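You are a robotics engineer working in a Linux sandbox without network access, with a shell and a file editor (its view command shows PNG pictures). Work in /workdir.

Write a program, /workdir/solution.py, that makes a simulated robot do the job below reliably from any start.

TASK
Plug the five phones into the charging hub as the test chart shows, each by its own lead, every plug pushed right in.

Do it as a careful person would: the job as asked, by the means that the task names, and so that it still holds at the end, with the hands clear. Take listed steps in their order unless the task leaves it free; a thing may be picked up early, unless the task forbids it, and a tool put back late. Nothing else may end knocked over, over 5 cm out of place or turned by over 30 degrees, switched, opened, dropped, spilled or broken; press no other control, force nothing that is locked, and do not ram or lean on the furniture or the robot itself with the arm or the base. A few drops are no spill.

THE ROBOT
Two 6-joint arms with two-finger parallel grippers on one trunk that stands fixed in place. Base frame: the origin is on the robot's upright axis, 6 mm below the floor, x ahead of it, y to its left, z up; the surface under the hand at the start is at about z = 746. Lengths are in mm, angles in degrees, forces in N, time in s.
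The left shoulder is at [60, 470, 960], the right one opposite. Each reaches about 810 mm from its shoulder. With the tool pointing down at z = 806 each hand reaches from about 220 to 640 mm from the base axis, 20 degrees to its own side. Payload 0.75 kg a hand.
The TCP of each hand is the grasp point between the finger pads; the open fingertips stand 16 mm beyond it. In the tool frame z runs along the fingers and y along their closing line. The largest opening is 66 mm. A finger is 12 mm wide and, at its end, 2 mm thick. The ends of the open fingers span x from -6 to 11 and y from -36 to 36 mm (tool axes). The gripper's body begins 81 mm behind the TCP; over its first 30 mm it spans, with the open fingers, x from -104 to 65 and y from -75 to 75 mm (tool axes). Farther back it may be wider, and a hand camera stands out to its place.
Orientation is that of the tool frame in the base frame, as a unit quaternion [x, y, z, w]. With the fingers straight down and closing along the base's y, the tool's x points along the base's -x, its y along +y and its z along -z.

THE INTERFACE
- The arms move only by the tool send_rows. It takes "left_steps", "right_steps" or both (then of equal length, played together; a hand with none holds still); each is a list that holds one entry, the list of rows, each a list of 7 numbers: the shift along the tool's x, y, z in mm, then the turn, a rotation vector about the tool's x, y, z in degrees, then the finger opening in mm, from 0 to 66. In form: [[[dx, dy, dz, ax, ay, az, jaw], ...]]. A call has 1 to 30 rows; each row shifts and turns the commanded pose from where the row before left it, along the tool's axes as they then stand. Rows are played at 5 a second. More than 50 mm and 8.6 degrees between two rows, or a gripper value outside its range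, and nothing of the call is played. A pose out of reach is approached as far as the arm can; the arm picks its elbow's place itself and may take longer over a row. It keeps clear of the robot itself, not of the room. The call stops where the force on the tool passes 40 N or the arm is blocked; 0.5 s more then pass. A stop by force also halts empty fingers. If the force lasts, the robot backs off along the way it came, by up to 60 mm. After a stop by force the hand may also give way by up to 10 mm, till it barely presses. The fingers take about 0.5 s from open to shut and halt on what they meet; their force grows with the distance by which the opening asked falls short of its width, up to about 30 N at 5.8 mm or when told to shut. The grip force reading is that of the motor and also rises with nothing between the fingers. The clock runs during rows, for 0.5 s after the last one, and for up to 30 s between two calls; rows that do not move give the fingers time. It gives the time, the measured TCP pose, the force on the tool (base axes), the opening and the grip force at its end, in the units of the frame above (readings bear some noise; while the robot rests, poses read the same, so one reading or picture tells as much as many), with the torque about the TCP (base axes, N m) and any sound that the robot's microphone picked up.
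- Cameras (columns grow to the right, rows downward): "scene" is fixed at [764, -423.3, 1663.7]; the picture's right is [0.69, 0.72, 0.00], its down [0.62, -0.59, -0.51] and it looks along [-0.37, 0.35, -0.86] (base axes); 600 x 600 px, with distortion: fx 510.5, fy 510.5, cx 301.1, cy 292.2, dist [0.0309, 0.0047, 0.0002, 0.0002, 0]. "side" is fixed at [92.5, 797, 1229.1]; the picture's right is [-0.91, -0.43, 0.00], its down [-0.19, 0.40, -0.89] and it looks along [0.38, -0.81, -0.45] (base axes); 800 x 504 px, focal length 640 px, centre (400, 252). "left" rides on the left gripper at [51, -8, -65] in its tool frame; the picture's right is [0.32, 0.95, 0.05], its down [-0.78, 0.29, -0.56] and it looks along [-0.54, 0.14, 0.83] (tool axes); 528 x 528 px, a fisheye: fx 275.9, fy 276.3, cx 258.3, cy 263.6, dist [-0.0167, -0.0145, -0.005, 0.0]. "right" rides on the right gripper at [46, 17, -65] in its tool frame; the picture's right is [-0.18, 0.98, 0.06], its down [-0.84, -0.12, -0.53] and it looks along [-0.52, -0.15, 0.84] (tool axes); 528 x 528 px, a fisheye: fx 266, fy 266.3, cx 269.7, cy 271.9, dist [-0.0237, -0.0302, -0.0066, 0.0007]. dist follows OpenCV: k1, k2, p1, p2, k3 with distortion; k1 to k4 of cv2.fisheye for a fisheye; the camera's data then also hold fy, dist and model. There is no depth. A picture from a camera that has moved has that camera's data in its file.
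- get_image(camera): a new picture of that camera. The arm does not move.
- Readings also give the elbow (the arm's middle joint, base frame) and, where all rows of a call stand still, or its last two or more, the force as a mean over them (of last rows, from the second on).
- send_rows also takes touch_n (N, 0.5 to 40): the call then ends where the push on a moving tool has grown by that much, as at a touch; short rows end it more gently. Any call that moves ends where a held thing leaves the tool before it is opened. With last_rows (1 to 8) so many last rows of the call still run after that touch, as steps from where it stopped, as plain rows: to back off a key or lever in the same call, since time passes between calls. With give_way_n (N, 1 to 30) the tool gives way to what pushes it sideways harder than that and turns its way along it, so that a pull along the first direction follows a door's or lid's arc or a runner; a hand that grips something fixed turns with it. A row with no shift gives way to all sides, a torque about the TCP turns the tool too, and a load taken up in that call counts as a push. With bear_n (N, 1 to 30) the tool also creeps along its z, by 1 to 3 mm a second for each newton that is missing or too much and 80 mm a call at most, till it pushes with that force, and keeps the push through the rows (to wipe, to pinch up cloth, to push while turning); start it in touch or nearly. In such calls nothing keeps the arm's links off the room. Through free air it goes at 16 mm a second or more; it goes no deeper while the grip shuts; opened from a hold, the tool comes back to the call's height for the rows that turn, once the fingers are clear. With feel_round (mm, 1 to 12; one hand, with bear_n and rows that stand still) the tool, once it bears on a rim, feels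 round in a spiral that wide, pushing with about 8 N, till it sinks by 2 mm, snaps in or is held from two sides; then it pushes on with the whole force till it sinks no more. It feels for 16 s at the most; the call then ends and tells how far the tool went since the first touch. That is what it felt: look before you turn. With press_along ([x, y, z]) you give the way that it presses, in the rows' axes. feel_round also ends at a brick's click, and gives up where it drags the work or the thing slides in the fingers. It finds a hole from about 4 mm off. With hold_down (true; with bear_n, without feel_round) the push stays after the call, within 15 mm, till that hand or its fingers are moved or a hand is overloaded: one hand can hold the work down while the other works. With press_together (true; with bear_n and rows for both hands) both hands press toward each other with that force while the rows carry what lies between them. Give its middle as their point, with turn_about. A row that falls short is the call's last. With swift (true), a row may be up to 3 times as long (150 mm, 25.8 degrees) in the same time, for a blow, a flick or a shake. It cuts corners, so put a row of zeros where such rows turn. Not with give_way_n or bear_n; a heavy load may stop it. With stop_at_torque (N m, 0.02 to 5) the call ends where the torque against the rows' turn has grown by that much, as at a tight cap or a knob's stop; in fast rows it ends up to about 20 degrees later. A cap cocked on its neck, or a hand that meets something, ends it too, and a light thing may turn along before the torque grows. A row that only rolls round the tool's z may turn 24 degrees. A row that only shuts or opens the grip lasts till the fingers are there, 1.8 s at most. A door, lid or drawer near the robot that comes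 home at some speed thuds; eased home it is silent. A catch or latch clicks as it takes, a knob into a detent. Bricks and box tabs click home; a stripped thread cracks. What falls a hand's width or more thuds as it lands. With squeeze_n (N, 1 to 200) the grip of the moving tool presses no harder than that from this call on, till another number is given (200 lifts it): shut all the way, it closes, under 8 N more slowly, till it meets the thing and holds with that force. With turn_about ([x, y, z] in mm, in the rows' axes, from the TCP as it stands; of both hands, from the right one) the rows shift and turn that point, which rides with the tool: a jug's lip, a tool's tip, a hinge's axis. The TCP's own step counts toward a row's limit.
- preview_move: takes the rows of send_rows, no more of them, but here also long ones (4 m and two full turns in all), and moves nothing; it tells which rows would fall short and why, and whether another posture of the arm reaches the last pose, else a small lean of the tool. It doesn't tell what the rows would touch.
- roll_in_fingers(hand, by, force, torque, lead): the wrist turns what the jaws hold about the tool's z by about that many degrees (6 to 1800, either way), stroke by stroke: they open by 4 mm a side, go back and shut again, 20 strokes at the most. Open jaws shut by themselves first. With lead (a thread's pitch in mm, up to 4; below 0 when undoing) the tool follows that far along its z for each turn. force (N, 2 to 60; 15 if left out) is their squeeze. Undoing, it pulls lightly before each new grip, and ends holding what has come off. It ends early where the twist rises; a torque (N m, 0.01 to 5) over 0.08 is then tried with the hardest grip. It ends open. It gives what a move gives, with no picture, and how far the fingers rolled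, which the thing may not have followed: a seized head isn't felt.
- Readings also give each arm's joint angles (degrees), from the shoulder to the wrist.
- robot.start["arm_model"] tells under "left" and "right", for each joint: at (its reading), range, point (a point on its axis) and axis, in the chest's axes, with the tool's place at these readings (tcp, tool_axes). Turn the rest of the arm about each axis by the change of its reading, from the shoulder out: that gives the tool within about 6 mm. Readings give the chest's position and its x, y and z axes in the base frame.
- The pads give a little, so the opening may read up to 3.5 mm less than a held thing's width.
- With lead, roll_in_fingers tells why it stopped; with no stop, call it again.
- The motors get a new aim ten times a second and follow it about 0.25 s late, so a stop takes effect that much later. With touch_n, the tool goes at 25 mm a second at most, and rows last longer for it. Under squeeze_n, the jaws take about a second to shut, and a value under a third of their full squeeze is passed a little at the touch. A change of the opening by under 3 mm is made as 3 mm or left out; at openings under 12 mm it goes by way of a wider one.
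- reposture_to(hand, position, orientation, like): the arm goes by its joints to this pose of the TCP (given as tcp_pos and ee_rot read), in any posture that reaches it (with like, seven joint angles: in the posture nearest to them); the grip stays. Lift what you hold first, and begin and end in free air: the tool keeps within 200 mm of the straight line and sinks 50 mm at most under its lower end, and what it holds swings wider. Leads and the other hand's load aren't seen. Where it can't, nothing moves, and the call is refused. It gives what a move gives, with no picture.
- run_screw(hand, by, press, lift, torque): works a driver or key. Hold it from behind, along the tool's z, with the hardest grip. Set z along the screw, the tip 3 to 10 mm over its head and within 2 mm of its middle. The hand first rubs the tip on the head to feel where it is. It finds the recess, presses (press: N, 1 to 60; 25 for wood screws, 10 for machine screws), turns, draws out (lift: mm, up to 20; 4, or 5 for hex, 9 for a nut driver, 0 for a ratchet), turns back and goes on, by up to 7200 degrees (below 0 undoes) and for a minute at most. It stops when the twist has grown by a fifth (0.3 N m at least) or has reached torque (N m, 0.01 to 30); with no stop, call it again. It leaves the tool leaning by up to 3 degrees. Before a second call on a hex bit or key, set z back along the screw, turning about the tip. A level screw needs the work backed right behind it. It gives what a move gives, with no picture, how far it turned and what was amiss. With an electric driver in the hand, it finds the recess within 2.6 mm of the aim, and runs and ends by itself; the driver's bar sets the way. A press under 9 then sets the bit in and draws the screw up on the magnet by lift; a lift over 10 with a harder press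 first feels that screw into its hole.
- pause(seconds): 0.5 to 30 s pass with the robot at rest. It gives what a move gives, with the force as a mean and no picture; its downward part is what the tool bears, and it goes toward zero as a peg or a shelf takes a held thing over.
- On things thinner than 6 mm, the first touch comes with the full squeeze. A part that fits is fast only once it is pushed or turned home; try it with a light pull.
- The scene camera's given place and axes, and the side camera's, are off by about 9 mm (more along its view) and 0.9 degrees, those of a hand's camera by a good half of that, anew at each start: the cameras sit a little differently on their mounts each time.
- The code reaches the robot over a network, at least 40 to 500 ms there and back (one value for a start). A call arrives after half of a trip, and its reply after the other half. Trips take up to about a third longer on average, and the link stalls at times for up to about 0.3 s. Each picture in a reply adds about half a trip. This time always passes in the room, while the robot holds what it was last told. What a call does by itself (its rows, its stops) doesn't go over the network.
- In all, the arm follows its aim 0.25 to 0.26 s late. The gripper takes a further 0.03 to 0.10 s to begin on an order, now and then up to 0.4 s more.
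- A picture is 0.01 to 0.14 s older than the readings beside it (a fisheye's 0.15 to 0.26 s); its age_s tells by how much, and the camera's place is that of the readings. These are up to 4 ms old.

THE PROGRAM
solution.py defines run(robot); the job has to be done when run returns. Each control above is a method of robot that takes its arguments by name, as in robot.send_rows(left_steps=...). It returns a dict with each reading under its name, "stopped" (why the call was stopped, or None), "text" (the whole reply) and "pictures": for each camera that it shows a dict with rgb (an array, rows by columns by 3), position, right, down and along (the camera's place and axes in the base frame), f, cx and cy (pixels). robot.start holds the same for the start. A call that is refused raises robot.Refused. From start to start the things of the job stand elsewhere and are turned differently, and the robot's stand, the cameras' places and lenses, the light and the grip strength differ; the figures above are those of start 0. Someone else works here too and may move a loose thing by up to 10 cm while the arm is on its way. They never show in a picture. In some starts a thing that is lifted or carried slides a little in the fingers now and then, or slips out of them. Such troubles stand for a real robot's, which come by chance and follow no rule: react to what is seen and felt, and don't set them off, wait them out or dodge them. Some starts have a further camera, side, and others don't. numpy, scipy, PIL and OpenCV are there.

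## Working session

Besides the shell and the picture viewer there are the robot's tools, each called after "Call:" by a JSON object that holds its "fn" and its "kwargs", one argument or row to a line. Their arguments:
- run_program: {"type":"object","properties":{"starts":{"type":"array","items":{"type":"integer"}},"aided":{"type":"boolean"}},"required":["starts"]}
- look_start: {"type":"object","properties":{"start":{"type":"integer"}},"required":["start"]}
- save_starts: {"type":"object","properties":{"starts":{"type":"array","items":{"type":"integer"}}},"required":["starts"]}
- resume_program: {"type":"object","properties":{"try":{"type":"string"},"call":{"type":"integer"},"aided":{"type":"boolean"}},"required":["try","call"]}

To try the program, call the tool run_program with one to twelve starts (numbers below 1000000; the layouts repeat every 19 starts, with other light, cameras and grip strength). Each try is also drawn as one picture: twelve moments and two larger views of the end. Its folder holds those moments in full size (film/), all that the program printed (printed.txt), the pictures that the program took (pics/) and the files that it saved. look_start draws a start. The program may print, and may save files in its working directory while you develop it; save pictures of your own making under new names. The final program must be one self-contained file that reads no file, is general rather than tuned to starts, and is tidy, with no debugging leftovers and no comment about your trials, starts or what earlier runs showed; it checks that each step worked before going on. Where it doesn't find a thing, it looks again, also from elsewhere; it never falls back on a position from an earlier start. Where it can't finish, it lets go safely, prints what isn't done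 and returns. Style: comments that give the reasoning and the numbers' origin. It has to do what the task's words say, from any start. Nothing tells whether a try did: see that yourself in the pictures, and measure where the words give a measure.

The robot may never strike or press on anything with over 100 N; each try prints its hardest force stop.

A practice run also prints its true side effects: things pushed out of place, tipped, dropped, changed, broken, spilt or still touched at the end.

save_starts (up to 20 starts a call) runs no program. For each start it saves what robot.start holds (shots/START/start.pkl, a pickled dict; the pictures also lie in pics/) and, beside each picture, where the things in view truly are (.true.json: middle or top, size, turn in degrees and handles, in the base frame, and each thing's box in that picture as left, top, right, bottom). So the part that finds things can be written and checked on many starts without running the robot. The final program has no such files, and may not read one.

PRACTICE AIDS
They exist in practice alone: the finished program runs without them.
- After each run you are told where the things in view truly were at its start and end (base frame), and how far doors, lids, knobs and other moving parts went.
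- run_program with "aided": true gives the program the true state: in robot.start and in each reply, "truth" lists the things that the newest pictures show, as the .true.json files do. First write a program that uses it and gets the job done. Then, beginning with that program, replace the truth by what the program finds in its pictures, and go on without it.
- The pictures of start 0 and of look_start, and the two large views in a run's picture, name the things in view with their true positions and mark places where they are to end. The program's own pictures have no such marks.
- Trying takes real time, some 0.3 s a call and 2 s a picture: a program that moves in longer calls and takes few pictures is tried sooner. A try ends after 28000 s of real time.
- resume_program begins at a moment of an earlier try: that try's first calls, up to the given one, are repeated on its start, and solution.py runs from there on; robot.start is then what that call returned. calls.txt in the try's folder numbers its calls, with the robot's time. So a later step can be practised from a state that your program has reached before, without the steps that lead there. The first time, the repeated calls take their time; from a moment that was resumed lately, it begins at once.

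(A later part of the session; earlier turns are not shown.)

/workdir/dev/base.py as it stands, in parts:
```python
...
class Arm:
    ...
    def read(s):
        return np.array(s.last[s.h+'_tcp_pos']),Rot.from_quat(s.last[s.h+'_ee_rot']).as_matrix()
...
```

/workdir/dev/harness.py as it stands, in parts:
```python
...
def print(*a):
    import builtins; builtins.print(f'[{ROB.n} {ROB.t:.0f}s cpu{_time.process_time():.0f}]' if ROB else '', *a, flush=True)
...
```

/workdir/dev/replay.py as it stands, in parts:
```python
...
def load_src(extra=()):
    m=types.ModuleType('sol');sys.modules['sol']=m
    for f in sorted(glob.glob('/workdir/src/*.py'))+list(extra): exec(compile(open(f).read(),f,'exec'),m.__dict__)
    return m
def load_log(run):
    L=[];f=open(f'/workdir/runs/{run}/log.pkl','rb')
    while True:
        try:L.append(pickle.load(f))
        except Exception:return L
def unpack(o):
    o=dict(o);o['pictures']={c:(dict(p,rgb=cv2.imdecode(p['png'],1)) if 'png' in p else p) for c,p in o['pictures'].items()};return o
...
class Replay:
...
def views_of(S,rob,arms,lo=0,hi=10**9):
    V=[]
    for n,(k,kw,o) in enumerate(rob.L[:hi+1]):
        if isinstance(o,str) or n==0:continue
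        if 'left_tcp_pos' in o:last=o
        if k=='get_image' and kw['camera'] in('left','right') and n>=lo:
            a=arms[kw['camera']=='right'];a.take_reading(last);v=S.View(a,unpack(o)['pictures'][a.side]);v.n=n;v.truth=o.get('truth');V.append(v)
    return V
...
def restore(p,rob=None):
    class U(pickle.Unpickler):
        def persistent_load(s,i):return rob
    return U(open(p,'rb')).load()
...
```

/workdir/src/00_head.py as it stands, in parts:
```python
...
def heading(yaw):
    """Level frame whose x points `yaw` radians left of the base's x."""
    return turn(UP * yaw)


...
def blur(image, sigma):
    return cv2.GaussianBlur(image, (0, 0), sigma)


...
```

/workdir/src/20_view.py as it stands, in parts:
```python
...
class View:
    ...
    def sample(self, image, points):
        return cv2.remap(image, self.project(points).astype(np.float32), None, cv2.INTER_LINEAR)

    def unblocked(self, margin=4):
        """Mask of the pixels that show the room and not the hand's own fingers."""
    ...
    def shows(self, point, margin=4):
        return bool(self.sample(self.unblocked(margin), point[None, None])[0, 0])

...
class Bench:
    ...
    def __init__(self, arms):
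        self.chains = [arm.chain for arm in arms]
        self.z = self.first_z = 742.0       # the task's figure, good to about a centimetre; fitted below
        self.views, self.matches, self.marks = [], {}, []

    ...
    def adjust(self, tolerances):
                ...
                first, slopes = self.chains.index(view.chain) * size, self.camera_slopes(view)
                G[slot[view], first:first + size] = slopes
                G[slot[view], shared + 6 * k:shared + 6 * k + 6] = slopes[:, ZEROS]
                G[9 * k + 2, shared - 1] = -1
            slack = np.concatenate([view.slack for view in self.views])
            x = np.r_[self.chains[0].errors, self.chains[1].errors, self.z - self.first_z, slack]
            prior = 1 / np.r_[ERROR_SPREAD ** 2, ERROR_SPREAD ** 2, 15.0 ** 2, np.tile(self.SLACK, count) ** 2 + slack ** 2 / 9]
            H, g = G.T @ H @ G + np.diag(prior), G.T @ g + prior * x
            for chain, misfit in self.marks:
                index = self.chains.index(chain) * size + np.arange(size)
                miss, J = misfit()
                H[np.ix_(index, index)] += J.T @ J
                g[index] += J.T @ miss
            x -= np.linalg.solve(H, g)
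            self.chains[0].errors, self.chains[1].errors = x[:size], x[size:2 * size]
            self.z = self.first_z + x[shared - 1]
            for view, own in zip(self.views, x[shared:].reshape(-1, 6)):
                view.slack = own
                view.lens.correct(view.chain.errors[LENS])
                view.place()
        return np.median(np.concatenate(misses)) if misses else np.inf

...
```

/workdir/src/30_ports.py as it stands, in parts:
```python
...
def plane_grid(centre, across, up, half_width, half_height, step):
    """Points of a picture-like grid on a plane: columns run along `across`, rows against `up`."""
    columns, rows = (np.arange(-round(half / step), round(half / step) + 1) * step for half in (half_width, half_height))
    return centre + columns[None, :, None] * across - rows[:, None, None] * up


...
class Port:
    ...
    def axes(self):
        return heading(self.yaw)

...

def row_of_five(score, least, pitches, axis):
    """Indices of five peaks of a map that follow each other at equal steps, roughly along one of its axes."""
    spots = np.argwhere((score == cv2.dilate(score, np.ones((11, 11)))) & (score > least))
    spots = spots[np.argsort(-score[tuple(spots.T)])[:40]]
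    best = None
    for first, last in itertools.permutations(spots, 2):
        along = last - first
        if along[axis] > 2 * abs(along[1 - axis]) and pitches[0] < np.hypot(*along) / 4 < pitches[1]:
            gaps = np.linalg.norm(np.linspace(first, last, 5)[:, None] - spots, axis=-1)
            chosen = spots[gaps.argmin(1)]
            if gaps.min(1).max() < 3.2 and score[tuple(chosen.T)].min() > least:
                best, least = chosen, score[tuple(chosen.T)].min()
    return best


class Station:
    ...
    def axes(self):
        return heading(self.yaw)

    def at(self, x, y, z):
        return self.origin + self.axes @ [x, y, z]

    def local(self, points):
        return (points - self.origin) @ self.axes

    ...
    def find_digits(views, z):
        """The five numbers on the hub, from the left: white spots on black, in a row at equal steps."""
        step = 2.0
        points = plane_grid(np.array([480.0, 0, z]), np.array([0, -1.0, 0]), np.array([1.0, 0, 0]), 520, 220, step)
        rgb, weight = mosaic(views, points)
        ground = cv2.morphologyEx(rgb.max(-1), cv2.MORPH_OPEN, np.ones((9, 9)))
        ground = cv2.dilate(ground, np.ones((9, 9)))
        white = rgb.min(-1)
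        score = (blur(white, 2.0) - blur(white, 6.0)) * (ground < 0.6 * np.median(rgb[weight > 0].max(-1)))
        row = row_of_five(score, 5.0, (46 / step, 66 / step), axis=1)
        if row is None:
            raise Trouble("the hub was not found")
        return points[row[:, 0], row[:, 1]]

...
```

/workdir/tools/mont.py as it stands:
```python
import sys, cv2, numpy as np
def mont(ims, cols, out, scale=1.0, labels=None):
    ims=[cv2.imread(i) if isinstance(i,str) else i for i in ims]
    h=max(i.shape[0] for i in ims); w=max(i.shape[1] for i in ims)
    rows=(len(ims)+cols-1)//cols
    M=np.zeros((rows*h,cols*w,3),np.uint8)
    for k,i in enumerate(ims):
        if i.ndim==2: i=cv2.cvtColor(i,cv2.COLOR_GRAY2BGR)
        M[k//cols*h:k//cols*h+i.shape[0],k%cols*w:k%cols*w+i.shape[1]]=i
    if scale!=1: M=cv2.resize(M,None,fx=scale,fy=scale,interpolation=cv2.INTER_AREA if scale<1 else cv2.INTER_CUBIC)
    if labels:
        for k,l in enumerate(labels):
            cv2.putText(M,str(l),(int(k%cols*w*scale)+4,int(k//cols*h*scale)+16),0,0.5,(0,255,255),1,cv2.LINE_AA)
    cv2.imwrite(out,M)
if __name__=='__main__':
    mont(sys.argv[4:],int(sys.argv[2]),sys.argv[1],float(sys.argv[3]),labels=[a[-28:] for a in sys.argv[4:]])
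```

View /workdir/v/a.png

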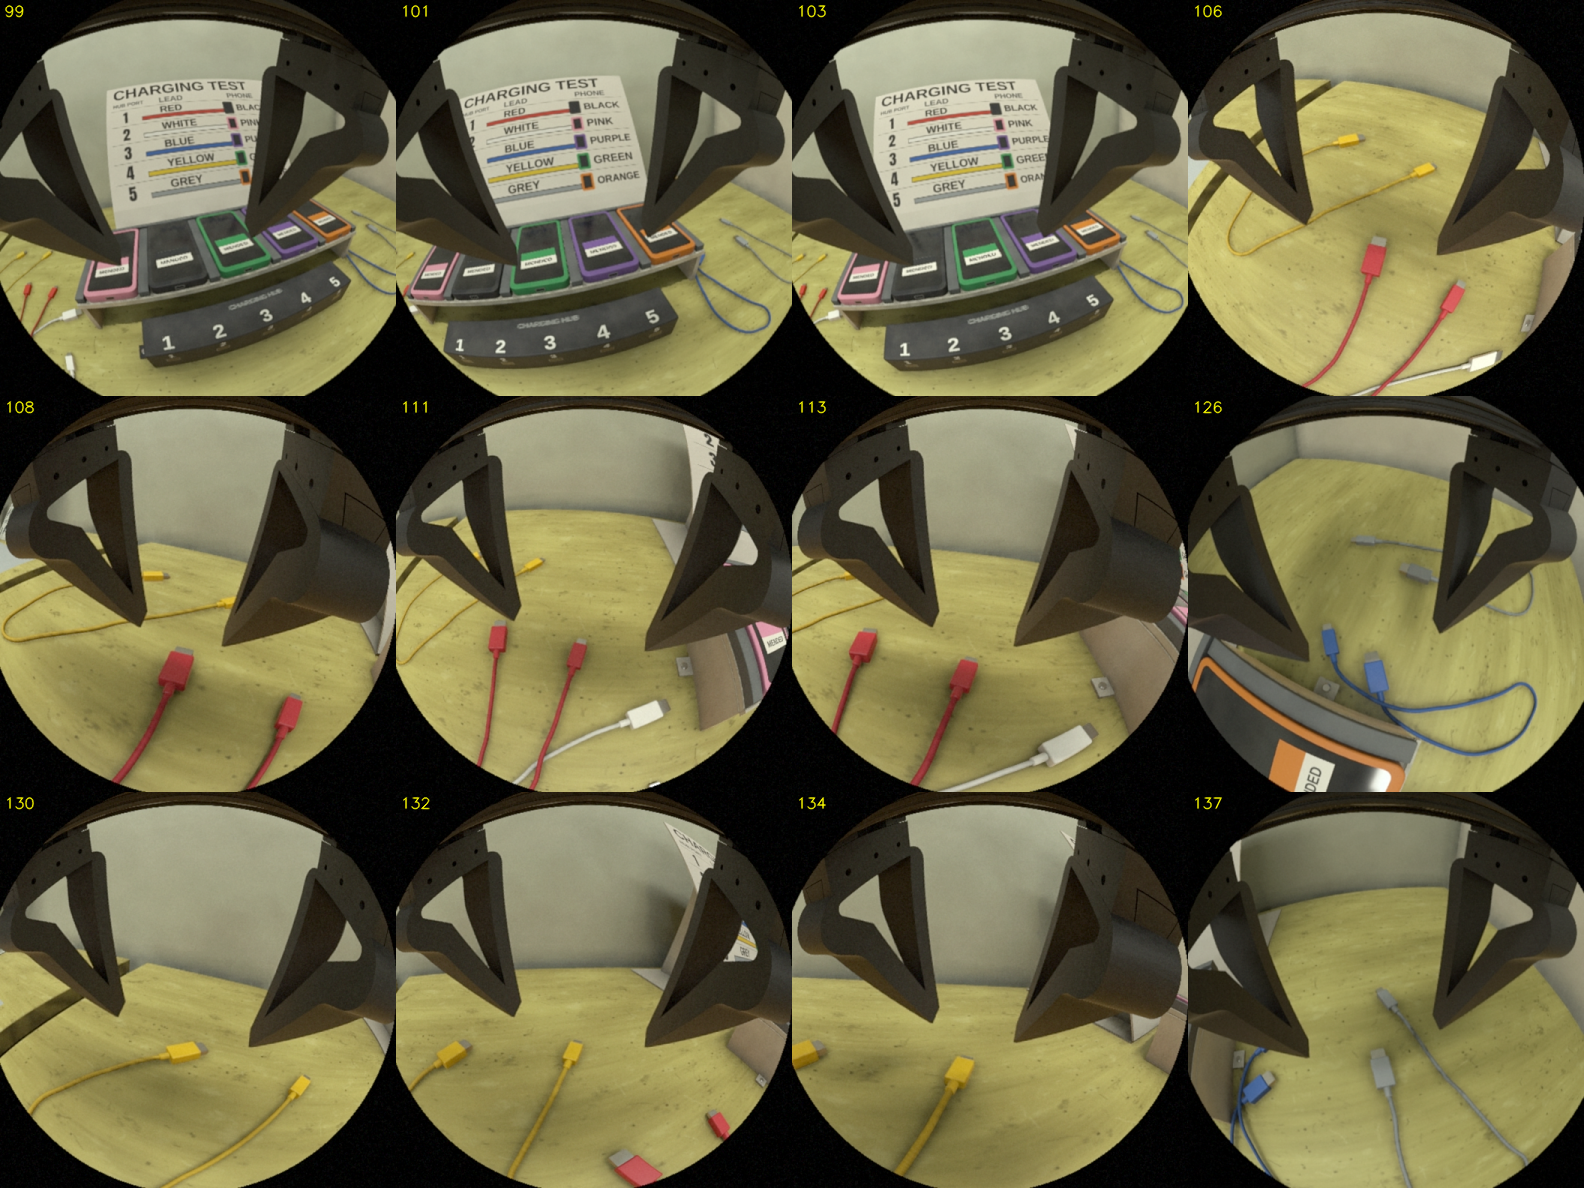

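View /workdir/runs/018_start6/film.png

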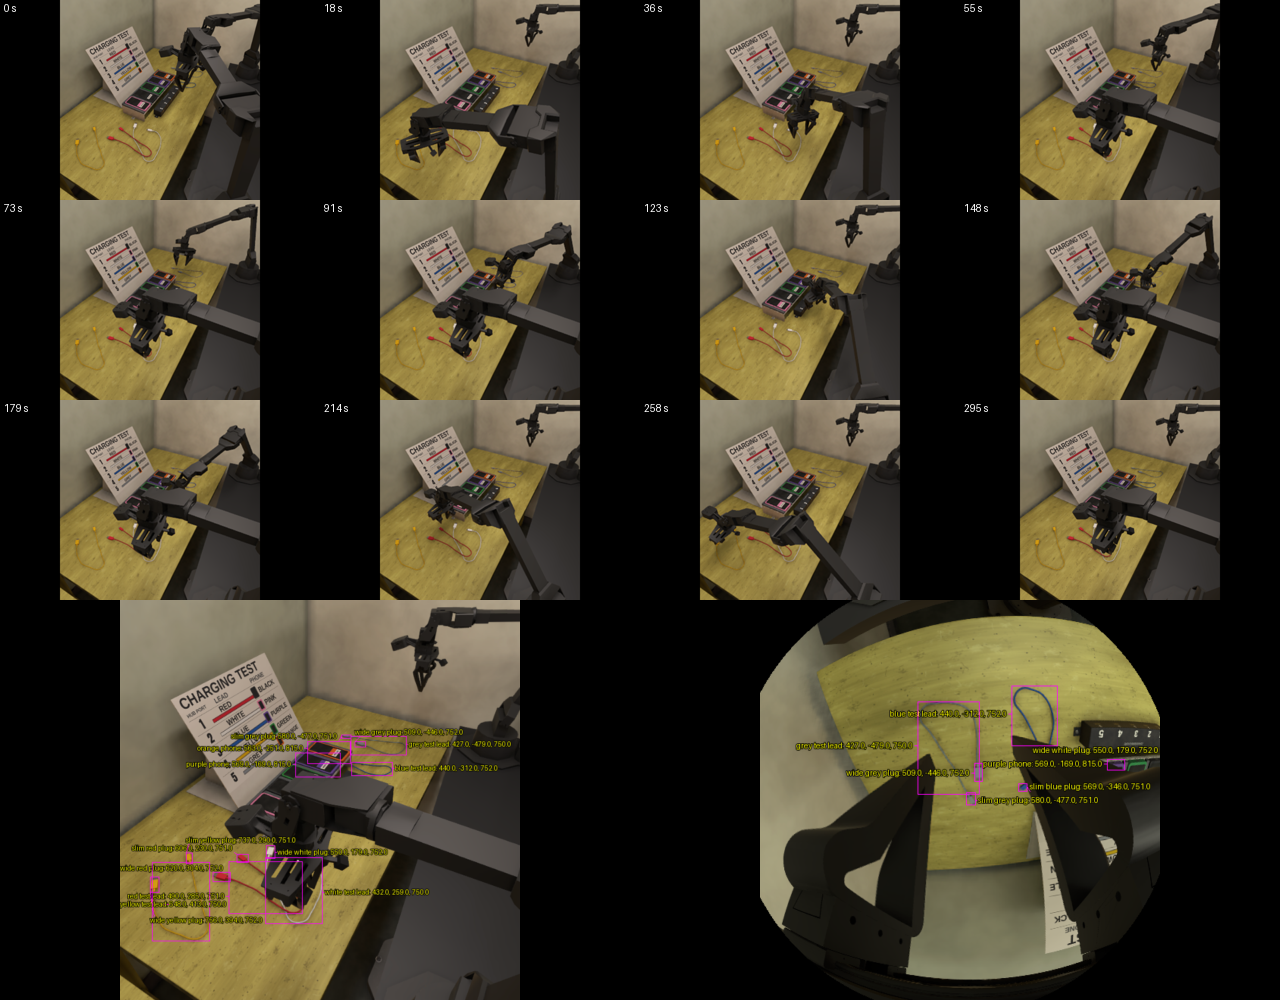

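```bash
cd /workdir/dev && cat > t11.py <<'E'
from replay import *
ims=[];lab=[]
for run in ['008_start7','011_start7','012_start7','014_start7','016_start7']:
    w=66;c=0
    for n,(k,kw,o) in enumerate(load_log(run)):
        if isinstance(o,str):continue
        if 'left_width' in o:last=o
        if k=='get_image' and kw['camera'] in('left','right') and 8<last[kw['camera']+'_width']<20:
            c+=1
            if c>(6 if run[:3]=='008' else 2):continue
            im=cv2.rotate(unpack(o)['pictures'][kw['camera']]['rgb'][:,:,::-1].copy(),cv2.ROTATE_180)[190:350,180:340]
            ims.append(np.clip(255*(im/255.)**0.75,0,255).astype(np.uint8));lab.append(run[:3]+' %d'%n)
print(len(ims));mont(ims[:12],4,'/workdir/v/a.png',2.4,lab)
E
python3 t11.py; grep -h '"size"' -A3 /workdir/shots/4/pics/*scene*.true.json | head -0; python3 - <<'E'
import json,glob
for n in range(0,20):
    T={}
    for f in glob.glob(f'/workdir/shots/{n}/**/*.true.json',recursive=True):
        d=json.load(open(f));d=d if isinstance(d,list) else d.get('things',d)
        for t in d:T[t['name']]=t
    print(n,[ (k.split()[0][0]+k.split()[1][0],*map(int,t['size'])) for k,t in sorted(T.items()) if 'plug' in k][::2],[t['size'] for k,t in sorted(T.items()) if 'phone' in k][:2])
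E
```

```text
11
0 [('sb', 12, 7, 37), ('sr', 12, 7, 37), ('sy', 12, 7, 37), ('wg', 15, 8, 41), ('ww', 15, 8, 41)] [[67.0, 135.0, 13.0]]
1 [('sb', 13, 7, 39), ('sr', 13, 7, 39), ('sy', 13, 7, 39), ('wg', 17, 9, 44), ('ww', 17, 9, 44)] [[72.0, 143.0, 14.0]]
2 [('sb', 12, 7, 38), ('sr', 12, 7, 38), ('sy', 12, 7, 38), ('wr', 17, 9, 44), ('wy', 17, 9, 44)] [[70.0, 139.0, 14.0], [70.0, 139.0, 14.0]]
3 [('sb', 12, 7, 36), ('sr', 12, 7, 36), ('sy', 12, 7, 36), ('wg', 16, 9, 44), ('ww', 16, 9, 44)] [[66.0, 131.0, 13.0]]
4 [('sb', 13, 7, 39), ('sr', 13, 7, 39), ('sy', 13, 7, 39), ('wg', 17, 9, 45), ('ww', 17, 9, 45)] [[71.0, 141.0, 14.0]]
5 [('sb', 12, 7, 38), ('sr', 12, 7, 38), ('sy', 12, 7, 38), ('wg', 16, 8, 42), ('ww', 16, 8, 42)] [[69.0, 137.0, 13.0]]
6 [('sb', 12, 7, 38), ('sr', 12, 7, 38), ('sy', 12, 7, 38), ('wg', 16, 9, 43), ('ww', 16, 9, 43)] [[69.0, 137.0, 13.0]]
7 [('sb', 12, 7, 39), ('sr', 12, 7, 39), ('sy', 12, 7, 39), ('wg', 17, 9, 44), ('ww', 17, 9, 44)] [[70.0, 141.0, 14.0]]
8 [('sb', 13, 7, 39), ('sr', 13, 7, 39), ('sy', 13, 7, 39), ('wg', 17, 9, 44), ('ww', 17, 9, 44)] [[72.0, 143.0, 14.0]]
9 [('sb', 12, 7, 37), ('sr', 12, 7, 37), ('sy', 12, 7, 37), ('wg', 16, 8, 42), ('ww', 16, 8, 42)] [[67.0, 135.0, 13.0]]
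10 [('sb', 12, 7, 38), ('sr', 12, 7, 38), ('sy', 12, 7, 38), ('wg', 17, 9, 44), ('ww', 17, 9, 44)] [[69.0, 139.0, 13.0]]
11 [('sb', 13, 7, 39), ('sr', 13, 7, 39), ('sy', 13, 7, 39), ('wg', 17, 9, 44), ('ww', 17, 9, 44)] [[72.0, 143.0, 14.0]]
12 [('sb', 13, 7, 39), ('sr', 13, 7, 39), ('sy', 13, 7, 39), ('wg', 17, 9, 44), ('ww', 17, 9, 44)] [[72.0, 143.0, 14.0]]
13 [('sb', 13, 7, 39), ('sr', 13, 7, 39), ('sy', 13, 7, 39), ('wr', 15, 8, 41), ('wy', 15, 8, 41)] [[72.0, 143.0, 14.0], [72.0, 143.0, 14.0]]
14 [('sb', 12, 7, 38), ('sr', 12, 7, 38), ('sy', 12, 7, 38), ('wg', 15, 8, 40), ('ww', 15, 8, 40)] [[70.0, 139.0, 14.0]]
15 [('sb', 12, 7, 37), ('sr', 12, 7, 37), ('sy', 12, 7, 37), ('wg', 16, 8, 43), ('ww', 16, 8, 43)] [[67.0, 134.0, 13.0]]
16 [('sb', 12, 7, 37), ('sr', 12, 7, 37), ('sy', 12, 7, 37), ('wg', 16, 8, 42), ('ww', 16, 8, 42)] [[68.0, 136.0, 13.0]]
17 [('sb', 13, 7, 39), ('sr', 13, 7, 39), ('sy', 13, 7, 39), ('wg', 17, 9, 44), ('ww', 17, 9, 44)] [[72.0, 143.0, 14.0]]
18 [('sb', 13, 7, 39), ('sr', 13, 7, 39), ('sy', 13, 7, 39), ('wg', 16, 9, 44), ('ww', 16, 9, 44)] [[72.0, 143.0, 14.0]]
19 [('sb', 12, 7, 37), ('sr', 12, 7, 37), ('sy', 12, 7, 37), ('wr', 15, 8, 41), ('wy', 15, 8, 41)] [[67.0, 135.0, 13.0], [67.0, 135.0, 13.0]]
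```

View /workdir/v/a.png

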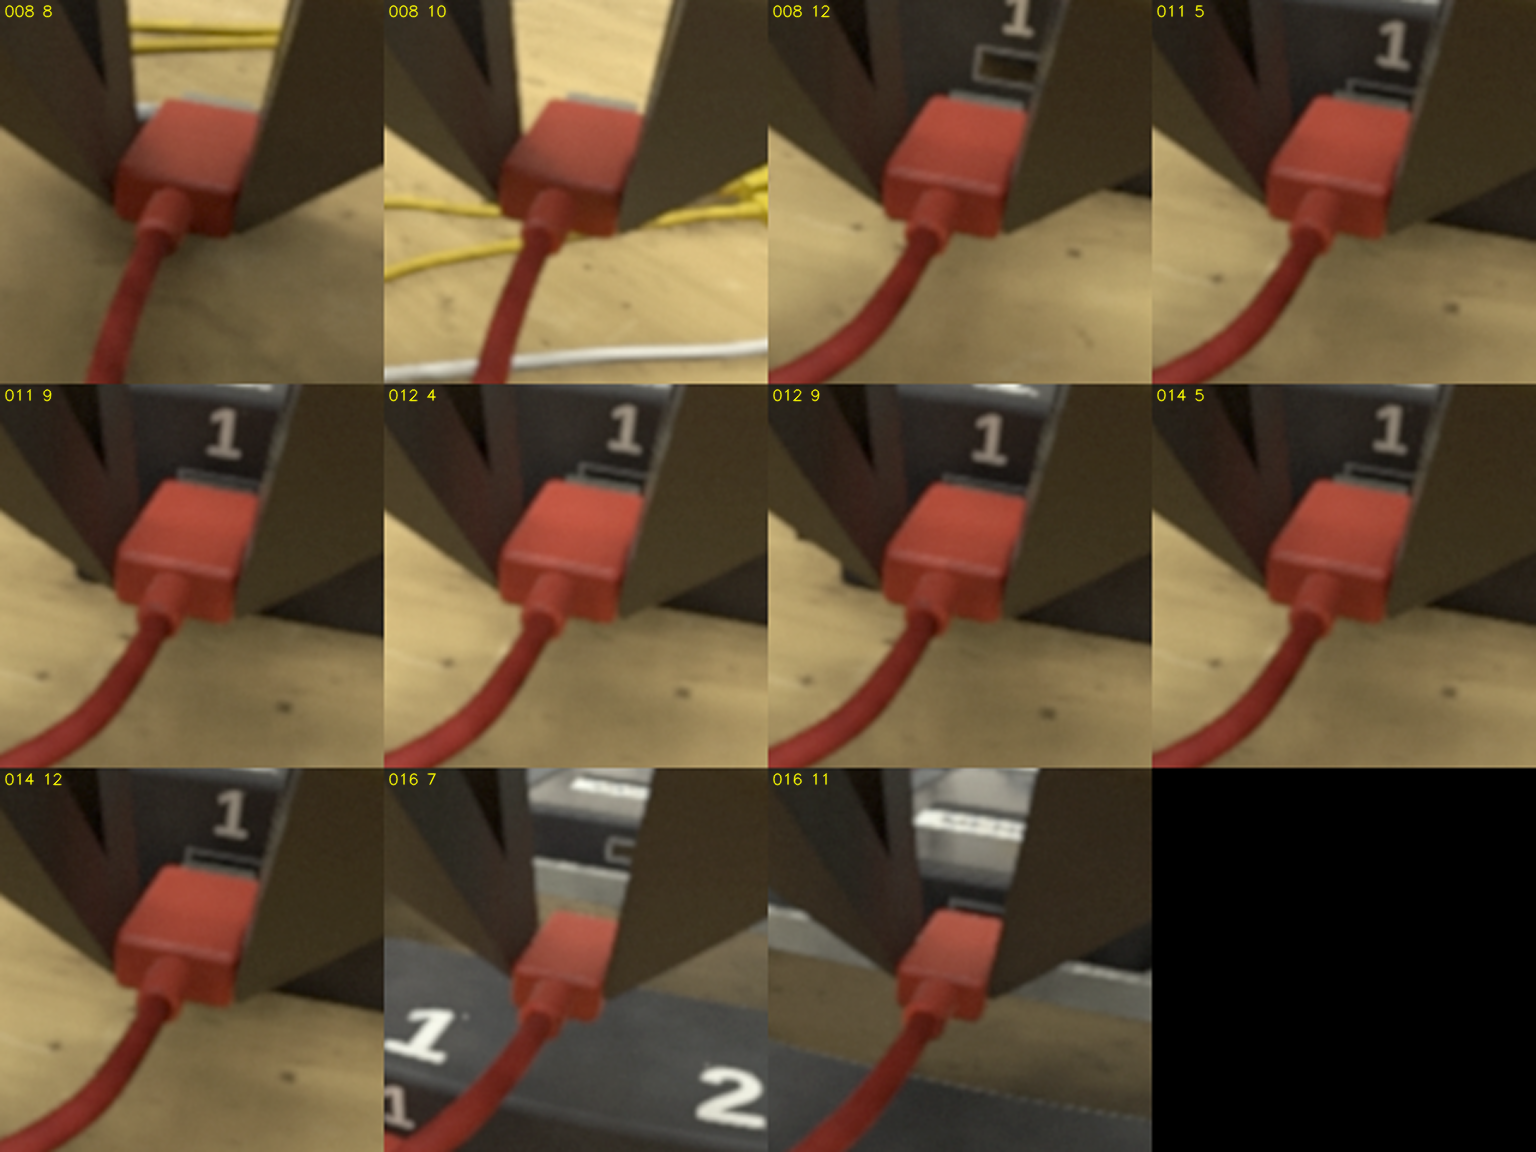

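```bash
cd /workdir/dev && cat >> replay.py <<'E'
def world(S,run,k=-1):
    rob=Replay(run);f=sorted(glob.glob(f'/workdir/runs/{run}/snap_*.pkl'),key=lambda s:int(s.split('_')[-1][:-4]))[k]
    w=restore(f,rob);w.n=int(f.split('_')[-1][:-4]);return w,rob
def gam(im):return np.clip(255*(np.clip(im,0,255)[:,:,::-1]/255.)**0.75,0,255).astype(np.uint8)
E
cat > t12.py <<'E'
from replay import *
S=load_src();ims=[]
for run in ['018_start4','018_start6','018_start8']:
    w,rob=world(S,run);st=w.station;V=views_of(S,rob,w.arms,w.n)[:3]
    for v in V:
        upv=st.axes@[np.sin(.31),0,np.cos(.31)]
        P=S.plane_grid(st.at(240,0,0)+upv*180,-st.axes[:,1],upv,260,170,1.)
        ims.append(gam(v.sample(v.rgb,P)));print(st.local(v.eye))
mont(ims,3,'/workdir/v/a.png',1,None)
E
python3 t12.py; cat ../tools/mont.py ../tools/plot.py
```

```text
[-22.32 112.5  165.4 ]
[-82.71  -8.46 235.42]
[-79.75 -10.71 236.86]
[ -98.76 -130.83  118.31]
[-83.38  81.58 237.32]
[-82.41 -39.46 230.83]
[ -39.69 -185.31  163.84]
[-80.72 112.42 237.39]
[-79.9   -8.25 230.09]
import sys, cv2, numpy as np
def mont(ims, cols, out, scale=1.0, labels=None):
    ims=[cv2.imread(i) if isinstance(i,str) else i for i in ims]
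    h=max(i.shape[0] for i in ims); w=max(i.shape[1] for i in ims)
    rows=(len(ims)+cols-1)//cols
    M=np.zeros((rows*h,cols*w,3),np.uint8)
    for k,i in enumerate(ims):
        if i.ndim==2: i=cv2.cvtColor(i,cv2.COLOR_GRAY2BGR)
        M[k//cols*h:k//cols*h+i.shape[0],k%cols*w:k%cols*w+i.shape[1]]=i
    if scale!=1: M=cv2.resize(M,None,fx=scale,fy=scale,interpolation=cv2.INTER_AREA if scale<1 else cv2.INTER_CUBIC)
    if labels:
        for k,l in enumerate(labels):
            cv2.putText(M,str(l),(int(k%cols*w*scale)+4,int(k//cols*h*scale)+16),0,0.5,(0,255,255),1,cv2.LINE_AA)
    cv2.imwrite(out,M)
if __name__=='__main__':
    mont(sys.argv[4:],int(sys.argv[2]),sys.argv[1],float(sys.argv[3]),labels=[a[-28:] for a in sys.argv[4:]])
import cv2,numpy as np
def scat(x,y,title='',line=False,size=300,cols=None):
    im=np.full((size,size,3),255,np.uint8);x=np.asarray(x,float);y=np.asarray(y,float)
    X=lambda v:(20+(v-x.min())/(np.ptp(x)+1e-9)*(size-30));Y=lambda v:(size-20-(v-y.min())/(np.ptp(y)+1e-9)*(size-40))
    cv2.line(im,(int(X(0)),0),(int(X(0)),size),(200,200,200));cv2.line(im,(0,int(Y(0))),(size,int(Y(0))),(200,200,200))
    P=np.c_[X(x),Y(y)].astype(np.int32)
    if line:cv2.polylines(im,[P],False,(220,180,180),1,cv2.LINE_AA)
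    for i,p in enumerate(P):cv2.circle(im,tuple(int(a) for a in p),2,(0,0,200) if cols is None else cols[i],-1)
    cv2.putText(im,f'{title} x{x.min():.2f}..{x.max():.2f} y{y.min():.2f}..{y.max():.2f}',(2,12),0,.4,(0,0,0),1,cv2.LINE_AA)
    return im
```

View /workdir/v/a.png

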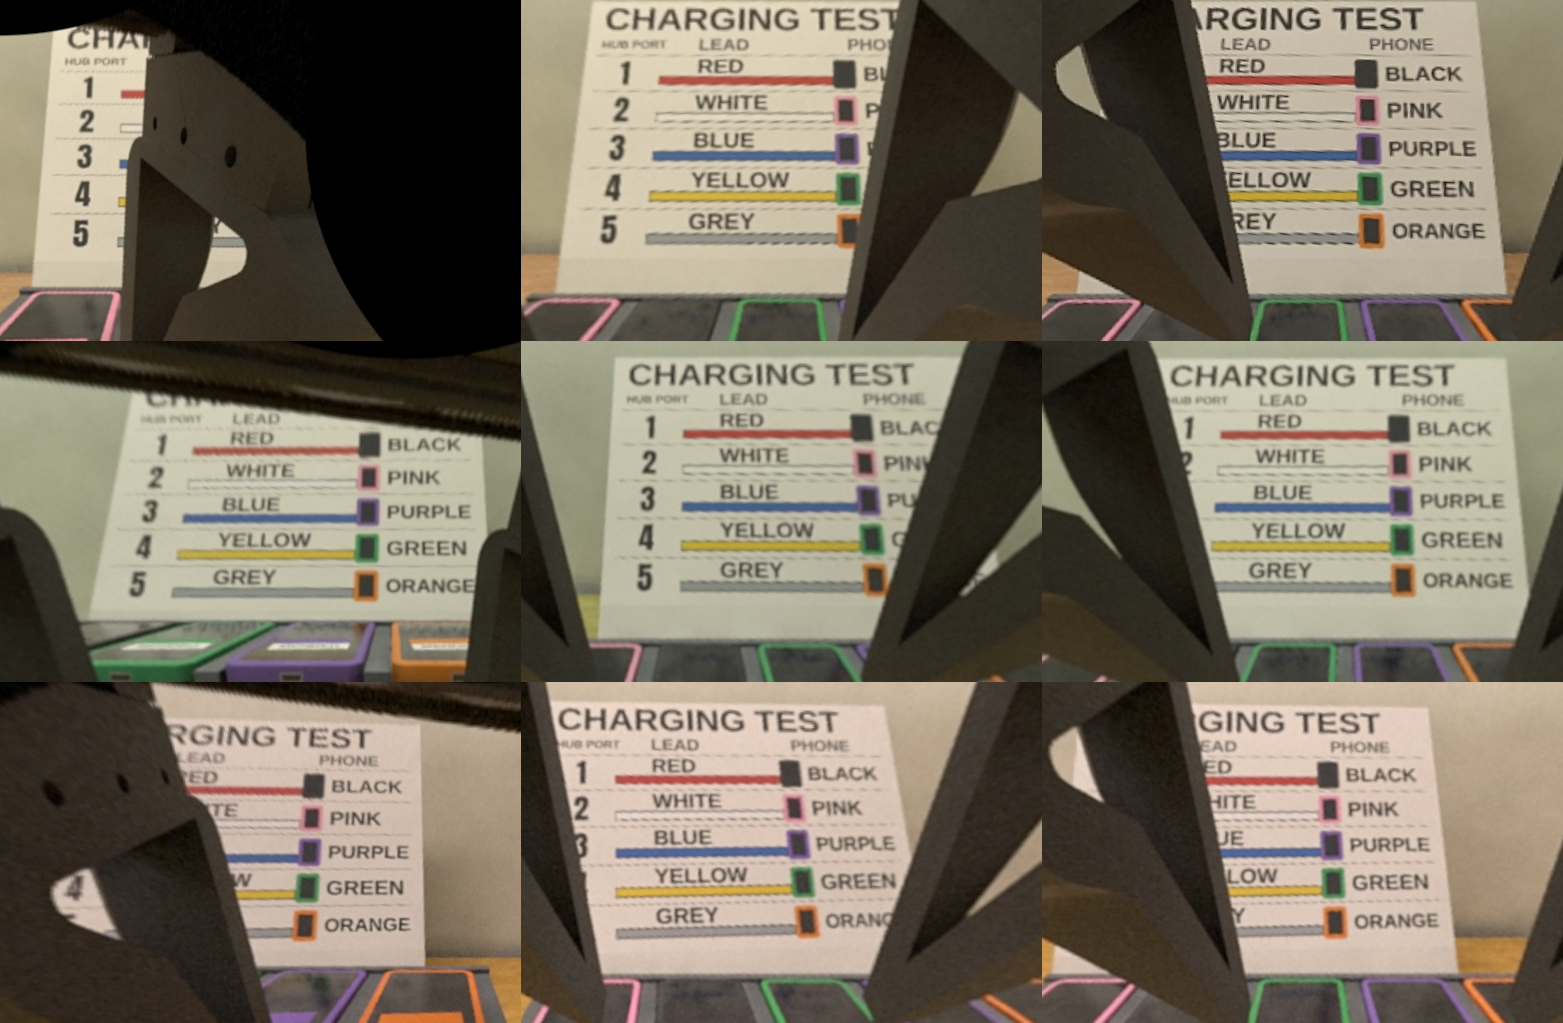

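```bash
cd /workdir && cat > src/40_chart.py <<'E'
# ---------------------------------------------------------------- the chart

# The colours in use, as shares of white in a picture.
LEAD_COLOURS = {"red": (0.85, 0.25, 0.23), "white": (0.95, 0.95, 0.95), "blue": (0.25, 0.42, 0.8),
                "yellow": (0.98, 0.85, 0.22), "grey": (0.6, 0.62, 0.65)}
PHONE_COLOURS = {"black": (0.2, 0.2, 0.22), "pink": (0.95, 0.55, 0.72), "purple": (0.5, 0.3, 0.72),
                 "green": (0.22, 0.65, 0.32), "orange": (0.98, 0.52, 0.15)}


def name_colours(seen, palette):
    """A different name for each of five colours, or None if they do not look like the palette's.

    Only the pattern of the five counts, so brightness, colour cast and blur drop out.
    """
    def pattern(colours):
        colours = colours - 0.6 * colours.mean(1, keepdims=True)        # shading alters brightness most
        colours = colours - colours.mean(0)
        return colours / (np.linalg.norm(colours) + 1e-9)

    likeness = pattern(np.array(seen)) @ pattern(np.array(list(palette.values()))).T
    rows, order = linear_sum_assignment(-likeness)
    return [list(palette)[k] for k in order] if likeness[rows, order].sum() > 0.85 else None


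def read_phone_colours(station):
    """From the phones' ends on both sides of their ports."""
    seen = []
    for port in station.phones:
        spots = port.centre + np.outer([-18, -15, -12, 12, 15, 18], port.axes[:, 1])
        seen.append(np.median([view.sample(view.rgb, spots[None])[0] for view in port.sightings], (0, 1)))
    return name_colours(seen, PHONE_COLOURS)


def read_chart(view, station):
    """(lead colour, phone colour) for ports 1 to 5 and the icons' y in the station; None if not all is in view.

    The card leans 18 degrees behind the rack. Its lines are 36 mm apart; in each, a bar of the lead's colour
    ends at a dark icon with a rim of the phone's colour.
    """
    up = station.axes @ [np.sin(0.31), 0, np.cos(0.31)]
    points = plane_grid(station.at(240, 0, 0) + 190 * up, -station.axes[:, 1], up, 300, 150, 1.0)
    rgb = view.sample(view.rgb.astype(np.float32), points)
    free = cv2.erode(view.sample(view.unblocked(1), points), np.ones((29, 61)), anchor=(42, 14), borderValue=0)
    paper = blur(cv2.dilate(blur(rgb, 2.0), np.ones((41, 41))), 8.0) + 1
    rgb = rgb / paper
    solid = cv2.morphologyEx(rgb.min(-1), cv2.MORPH_CLOSE, np.ones((17, 9)))        # lettering and bars vanish
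    icons = row_of_five((blur(solid, 14.0) - blur(solid, 5.0)) * free, 0.1, (29, 44), axis=0)
    if icons is None:
        return None
    leads = name_colours([rgb[i + 5:i + 10, j - 38:j - 16].mean((0, 1)) for i, j in icons], LEAD_COLOURS)
    phones = name_colours([rgb[i - 13:i + 1, j - 10:j + 11].mean((0, 1)) for i, j in icons], PHONE_COLOURS)
    if not (leads and phones):
        return None
    return list(zip(leads, phones)), station.local(points[tuple(icons[2])])[1]


E
cd dev && cat > t13.py <<'E'
from replay import *
S=load_src();ims=[]
nc=S.name_colours
def dbg(seen,pal):
    pat=lambda c:(lambda d:d/np.linalg.norm(d))((c-.6*c.mean(1,keepdims=True))-(c-.6*c.mean(1,keepdims=True)).mean(0))
    L=pat(np.array(seen))@pat(np.array(list(pal.values()))).T;r,o=S.linear_sum_assignment(-L);print('  %.3f'%L[r,o].sum(),end='');return nc(seen,pal)
S.name_colours=dbg
for run in sys.argv[1:]:
    w,rob=world(S,run);st=w.station;V=views_of(S,rob,w.arms,w.n+1)
    print(S.read_phone_colours(st))
    for v in V[:3]:print(S.read_chart(v,st))
    T={t['name']:t for t in rob.start['truth']}
    D={}
    for v in V[3:]:
        for n,t in T.items():
            c=np.array(t['centre']);c[2]=w.bench.z+8;c+=S.heading(np.radians(t['yaw']+90))[:,0]*3
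            if 'wide' in n and v.shows(c,8) and np.linalg.norm(v.eye-c)<220:
                col=v.sample(v.rgb,c[None,None])[0,0].astype(float);a=np.arange(24)*.26
                wd=np.median(v.sample(v.rgb,(c+30*np.c_[np.cos(a),np.sin(a),0*a])[None])[0],0)
                D.setdefault(n,[]).append((v.side[0],*col.astype(int).tolist(),'/',*wd.astype(int).tolist()))
    for n in D:print(n,' | '.join(' '.join(map(str,x)) for x in D[n][:6]))
E
python3 t13.py 018_start{4,6,8}
```

```text
  0.970['pink', 'black', 'green', 'purple', 'orange']
None
None
NoneTraceback (most recent call last):
  File "/workdir/dev/t13.py", line 16, in <module>
    c=np.array(t['centre']);c[2]=w.bench.z+8;c+=S.heading(np.radians(t['yaw']+90))[:,0]*3
                                                                     ~^^^^^^^
KeyError: 'yaw'
```

```bash
cd /workdir/dev && sed -i "s/T={t\['name'\]:t for t in rob.start\['truth'\]}/T={t['name']:t for t in rob.start['truth'] if 'plug' in t['name']}/" t13.py && python3 t13.py 018_start{4,6,8}; cat > t12.py <<'E'
from replay import *
S=load_src();ims=[];blur=S.blur
for run in ['018_start4','018_start6']:
    w,rob=world(S,run);st=w.station;V=views_of(S,rob,w.arms,w.n+1)[:3]
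    for v in V[1:]:
        up=st.axes@[np.sin(.31),0,np.cos(.31)]
        points=S.plane_grid(st.at(240,0,0)+up*190,-st.axes[:,1],up,300,150,1.)
        rgb = v.sample(v.rgb.astype(np.float32), points);m=v.sample(v.unblocked(1), points)
        paper = blur(cv2.dilate(blur(rgb, 2.0), np.ones((41, 41))), 8.0) + 1
        rgb = rgb / paper
        solid = cv2.morphologyEx(rgb.min(-1), cv2.MORPH_CLOSE, np.ones((17, 9)))
        ims.append(gam(rgb*255*(.6+.4*m[...,None])));ims.append(np.clip((blur(solid, 14.0) - blur(solid, 5.0))*600,0,255).astype(np.uint8))
mont(ims,2,'/workdir/v/a.png',.7,None)
E
python3 t12.py
```

```text
  0.970['pink', 'black', 'green', 'purple', 'orange']
None
None
None
wide red plug l 144 39 32 / 135 94 57 | l 126 37 29 / 134 93 57
wide white plug l 229 217 185 / 140 90 59 | l 196 186 158 / 140 96 60 | l 190 179 152 / 127 88 53 | l 241 227 195 / 148 104 62 | l 243 229 196 / 163 115 70
wide blue plug r 35 61 105 / 107 77 47 | r 29 47 79 / 89 61 37
wide yellow plug l 215 169 46 / 164 119 74 | l 197 154 33 / 152 107 63 | l 225 179 61 / 166 120 75
wide grey plug r 110 110 101 / 134 90 54 | r 120 118 109 / 135 91 53
  0.976['pink', 'black', 'green', 'purple', 'orange']
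None
None
None
wide red plug l 183 53 53 / 159 149 72 | l 113 30 27 / 130 120 56 | l 166 48 48 / 146 135 65 | l 156 44 43 / 155 144 68
wide white plug l 172 166 125 / 152 141 72 | l 147 142 113 / 119 109 54 | l 141 133 107 / 106 97 46 | l 136 131 111 / 107 98 46 | l 137 129 106 / 130 118 56
wide blue plug r 62 87 136 / 128 122 65 | r 50 79 129 / 127 120 59
wide grey plug r 86 88 77 / 105 101 48 | r 112 118 108 / 120 115 56 | r 76 78 67 / 125 119 58 | r 143 149 137 / 149 144 76
wide yellow plug l 207 166 33 / 141 129 59 | l 167 132 28 / 132 121 56
  0.978['pink', 'black', 'green', 'purple', 'orange']
None
None
None
wide red plug l 137 39 31 / 133 92 30 | l 113 31 24 / 123 84 24 | l 167 53 45 / 152 107 36 | l 172 53 45 / 153 108 36 | l 158 49 40 / 142 98 34 | l 144 40 31 / 146 102 29
wide yellow plug l 194 159 24 / 157 113 34 | l 169 137 27 / 140 98 33 | l 147 116 20 / 149 103 31 | l 190 153 28 / 154 110 35 | l 200 162 26 / 165 120 38
wide white plug l 202 199 171 / 156 114 45 | l 170 168 141 / 128 89 28 | l 185 181 153 / 139 92 34
wide blue plug r 63 87 145 / 152 100 48 | r 38 57 92 / 113 71 29 | r 59 83 138 / 166 107 49 | r 51 77 131 / 122 79 35
wide grey plug r 134 126 121 / 164 106 44 | r 118 110 106 / 157 101 41 | r 88 81 76 / 153 98 39 | r 158 148 143 / 187 123 55 | r 140 132 131 / 176 115 47
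```

View /workdir/v/a.png

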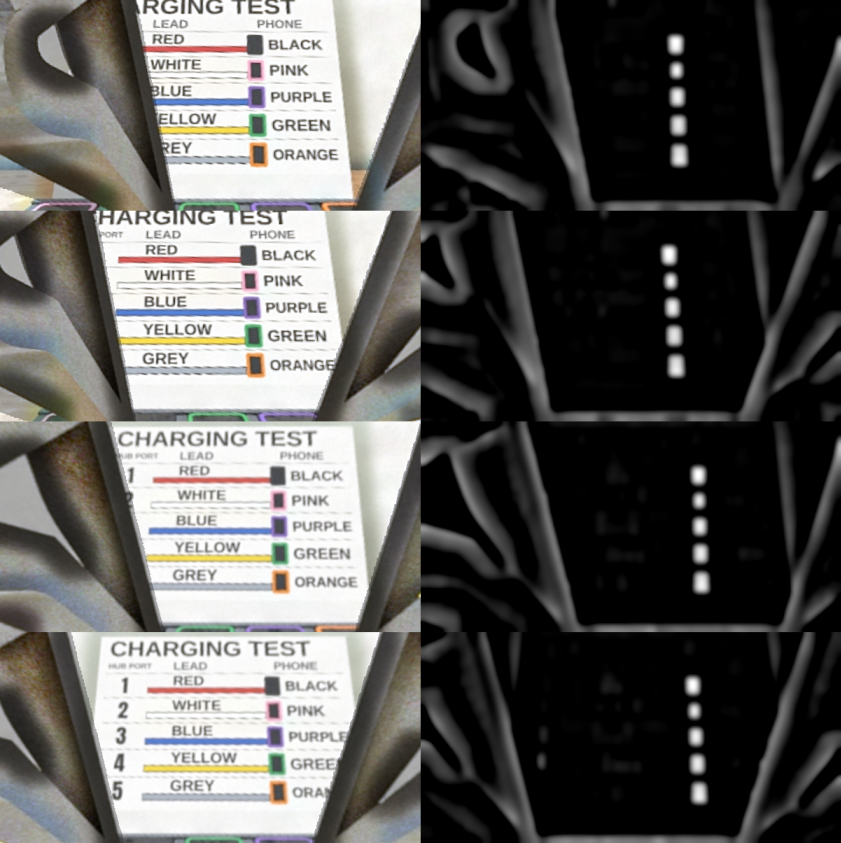

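```bash
cd /workdir && python3 - <<'E'
import re
s=open('src/30_ports.py').read()
s=s.replace("def row_of_five(score, least, pitches, axis):","def row_of_five(score, least, pitches, axis, slack):").replace("gaps.min(1).max() < 3.2","gaps.min(1).max() < slack").replace("(46 / step, 66 / step), axis=1)","(46 / step, 66 / step), axis=1, slack=3.2)")
open('src/30_ports.py','w').write(s)
s=open('src/40_chart.py').read()
s=s.replace("0.1, (29, 44), axis=0)","0.1, (28, 46), axis=0, slack=8)")
open('src/40_chart.py','w').write(s)
s=open('src/20_view.py').read()
s=s.replace("self.views, self.matches, self.marks = [], {}, []","self.views, self.matches = [], {}")
s=s.replace("""            for chain, misfit in self.marks:
                index = self.chains.index(chain) * size + np.arange(size)
                miss, J = misfit()
                H[np.ix_(index, index)] += J.T @ J
                g[index] += J.T @ miss
""","")
open('src/20_view.py','w').write(s)
E
cd dev; python3 t13.py 018_start{4,6,8} | grep -v plug
```

```text
  0.970['pink', 'black', 'green', 'purple', 'orange']
  0.536  0.406None
  0.577  0.304None
None
  0.976['pink', 'black', 'green', 'purple', 'orange']
  0.945  0.746None
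  0.988  0.917([('red', 'black'), ('white', 'pink'), ('blue', 'purple'), ('yellow', 'green'), ('grey', 'orange')], np.float64(-97.99999999999997))
  0.988  0.932([('red', 'black'), ('white', 'pink'), ('blue', 'purple'), ('yellow', 'green'), ('grey', 'orange')], np.float64(-92.99999999999999))
  0.978['pink', 'black', 'green', 'purple', 'orange']
  0.992  0.934([('red', 'black'), ('white', 'pink'), ('blue', 'purple'), ('yellow', 'green'), ('grey', 'orange')], np.float64(-16.999999999999982))
  0.992  0.928([('red', 'black'), ('white', 'pink'), ('blue', 'purple'), ('yellow', 'green'), ('grey', 'orange')], np.float64(-29.0))
  0.992  0.938([('red', 'black'), ('white', 'pink'), ('blue', 'purple'), ('yellow', 'green'), ('grey', 'orange')], np.float64(-22.999999999999993))
```

```bash
cd /workdir && python3 - <<'E'
s=open('src/40_chart.py').read()
s=s.replace("""    icons = row_of_five((blur(solid, 14.0) - blur(solid, 5.0)) * free, 0.1, (28, 46), axis=0, slack=8)
""","""    solid = cv2.GaussianBlur(solid, (0, 0), sigmaX=5, sigmaY=9)
    darker = np.minimum(np.roll(solid, 20, 1), np.roll(solid, -20, 1)) - solid
    icons = row_of_five(darker * free, 0.15, (28, 46), axis=0, slack=8)
""")
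open('src/40_chart.py','w').write(s)
E
cd dev; sed -i "s/print('  %.3f'%L\[r,o\].sum(),end='')/print('  %.3f'%L[r,o].sum(),np.array(seen).ravel() if os.environ.get('V') else '',end='')/" t13.py; V=1 python3 t13.py 018_start{4,6,8} | grep -v plug | cut -c1-260
```

```text
  0.970 [137.   71.5  77.   24.   22.5  19.   22.   64.   26.   47.   30.5  60.  118.5  49.    8.5]['pink', 'black', 'green', 'purple', 'orange']
None
  0.995 [0.77 0.25 0.24 1.02 1.04 1.05 0.23 0.4  0.77 0.96 0.83 0.21 0.6  0.64 0.69]  0.981 [0.21 0.21 0.22 0.51 0.37 0.43 0.28 0.25 0.38 0.2  0.33 0.25 0.43 0.29 0.19]([('red', 'black'), ('white', 'pink'), ('blue', 'purple'), ('yellow', 'green'), ('grey', 'or
  0.994 [0.76 0.24 0.23 1.02 1.03 1.04 0.23 0.39 0.76 0.96 0.83 0.22 0.6  0.65 0.7 ]  0.979 [0.21 0.21 0.21 0.52 0.37 0.43 0.28 0.24 0.37 0.2  0.35 0.25 0.42 0.28 0.18]([('red', 'black'), ('white', 'pink'), ('blue', 'purple'), ('yellow', 'green'), ('grey', 'or
  0.976 [113.5  65.   72.   17.5  16.5  15.   20.5  56.   24.   45.   31.5  55.5  94.   47.5  12. ]['pink', 'black', 'green', 'purple', 'orange']
None
  0.992 [0.76 0.33 0.31 0.97 1.   1.01 0.26 0.4  0.75 0.93 0.81 0.25 0.6  0.64 0.69]  0.980 [0.25 0.26 0.27 0.59 0.44 0.5  0.32 0.28 0.42 0.23 0.39 0.29 0.5  0.33 0.21]([('red', 'black'), ('white', 'pink'), ('blue', 'purple'), ('yellow', 'green'), ('grey', 'or
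  0.991 [0.75 0.32 0.29 0.98 1.   1.01 0.27 0.41 0.73 0.93 0.81 0.25 0.61 0.64 0.69]  0.979 [0.26 0.27 0.27 0.57 0.43 0.48 0.32 0.28 0.41 0.23 0.37 0.28 0.49 0.32 0.21]([('red', 'black'), ('white', 'pink'), ('blue', 'purple'), ('yellow', 'green'), ('grey', 'or
  0.978 [122.   62.   66.5  18.5  17.   14.5  22.   62.   25.5  55.   34.   66.  128.   52.   13.5]['pink', 'black', 'green', 'purple', 'orange']
  0.988 [0.75 0.35 0.33 0.99 1.01 1.02 0.27 0.4  0.71 0.93 0.81 0.27 0.6  0.63 0.67]  0.980 [0.28 0.28 0.28 0.59 0.44 0.5  0.34 0.3  0.44 0.25 0.39 0.29 0.51 0.35 0.24]([('red', 'black'), ('white', 'pink'), ('blue', 'purple'), ('yellow', 'green'), ('grey', 'or
  0.989 [0.74 0.32 0.31 0.99 1.01 1.02 0.27 0.4  0.72 0.94 0.82 0.26 0.61 0.65 0.69]  0.977 [0.27 0.28 0.28 0.59 0.44 0.5  0.34 0.29 0.43 0.24 0.39 0.29 0.49 0.33 0.23]([('red', 'black'), ('white', 'pink'), ('blue', 'purple'), ('yellow', 'green'), ('grey', 'or
  0.989 [0.74 0.33 0.31 0.99 1.01 1.02 0.26 0.4  0.72 0.94 0.82 0.27 0.6  0.63 0.67]  0.982 [0.27 0.27 0.28 0.59 0.43 0.49 0.33 0.29 0.43 0.24 0.39 0.29 0.51 0.34 0.23]([('red', 'black'), ('white', 'pink'), ('blue', 'purple'), ('yellow', 'green'), ('grey', 'or
```

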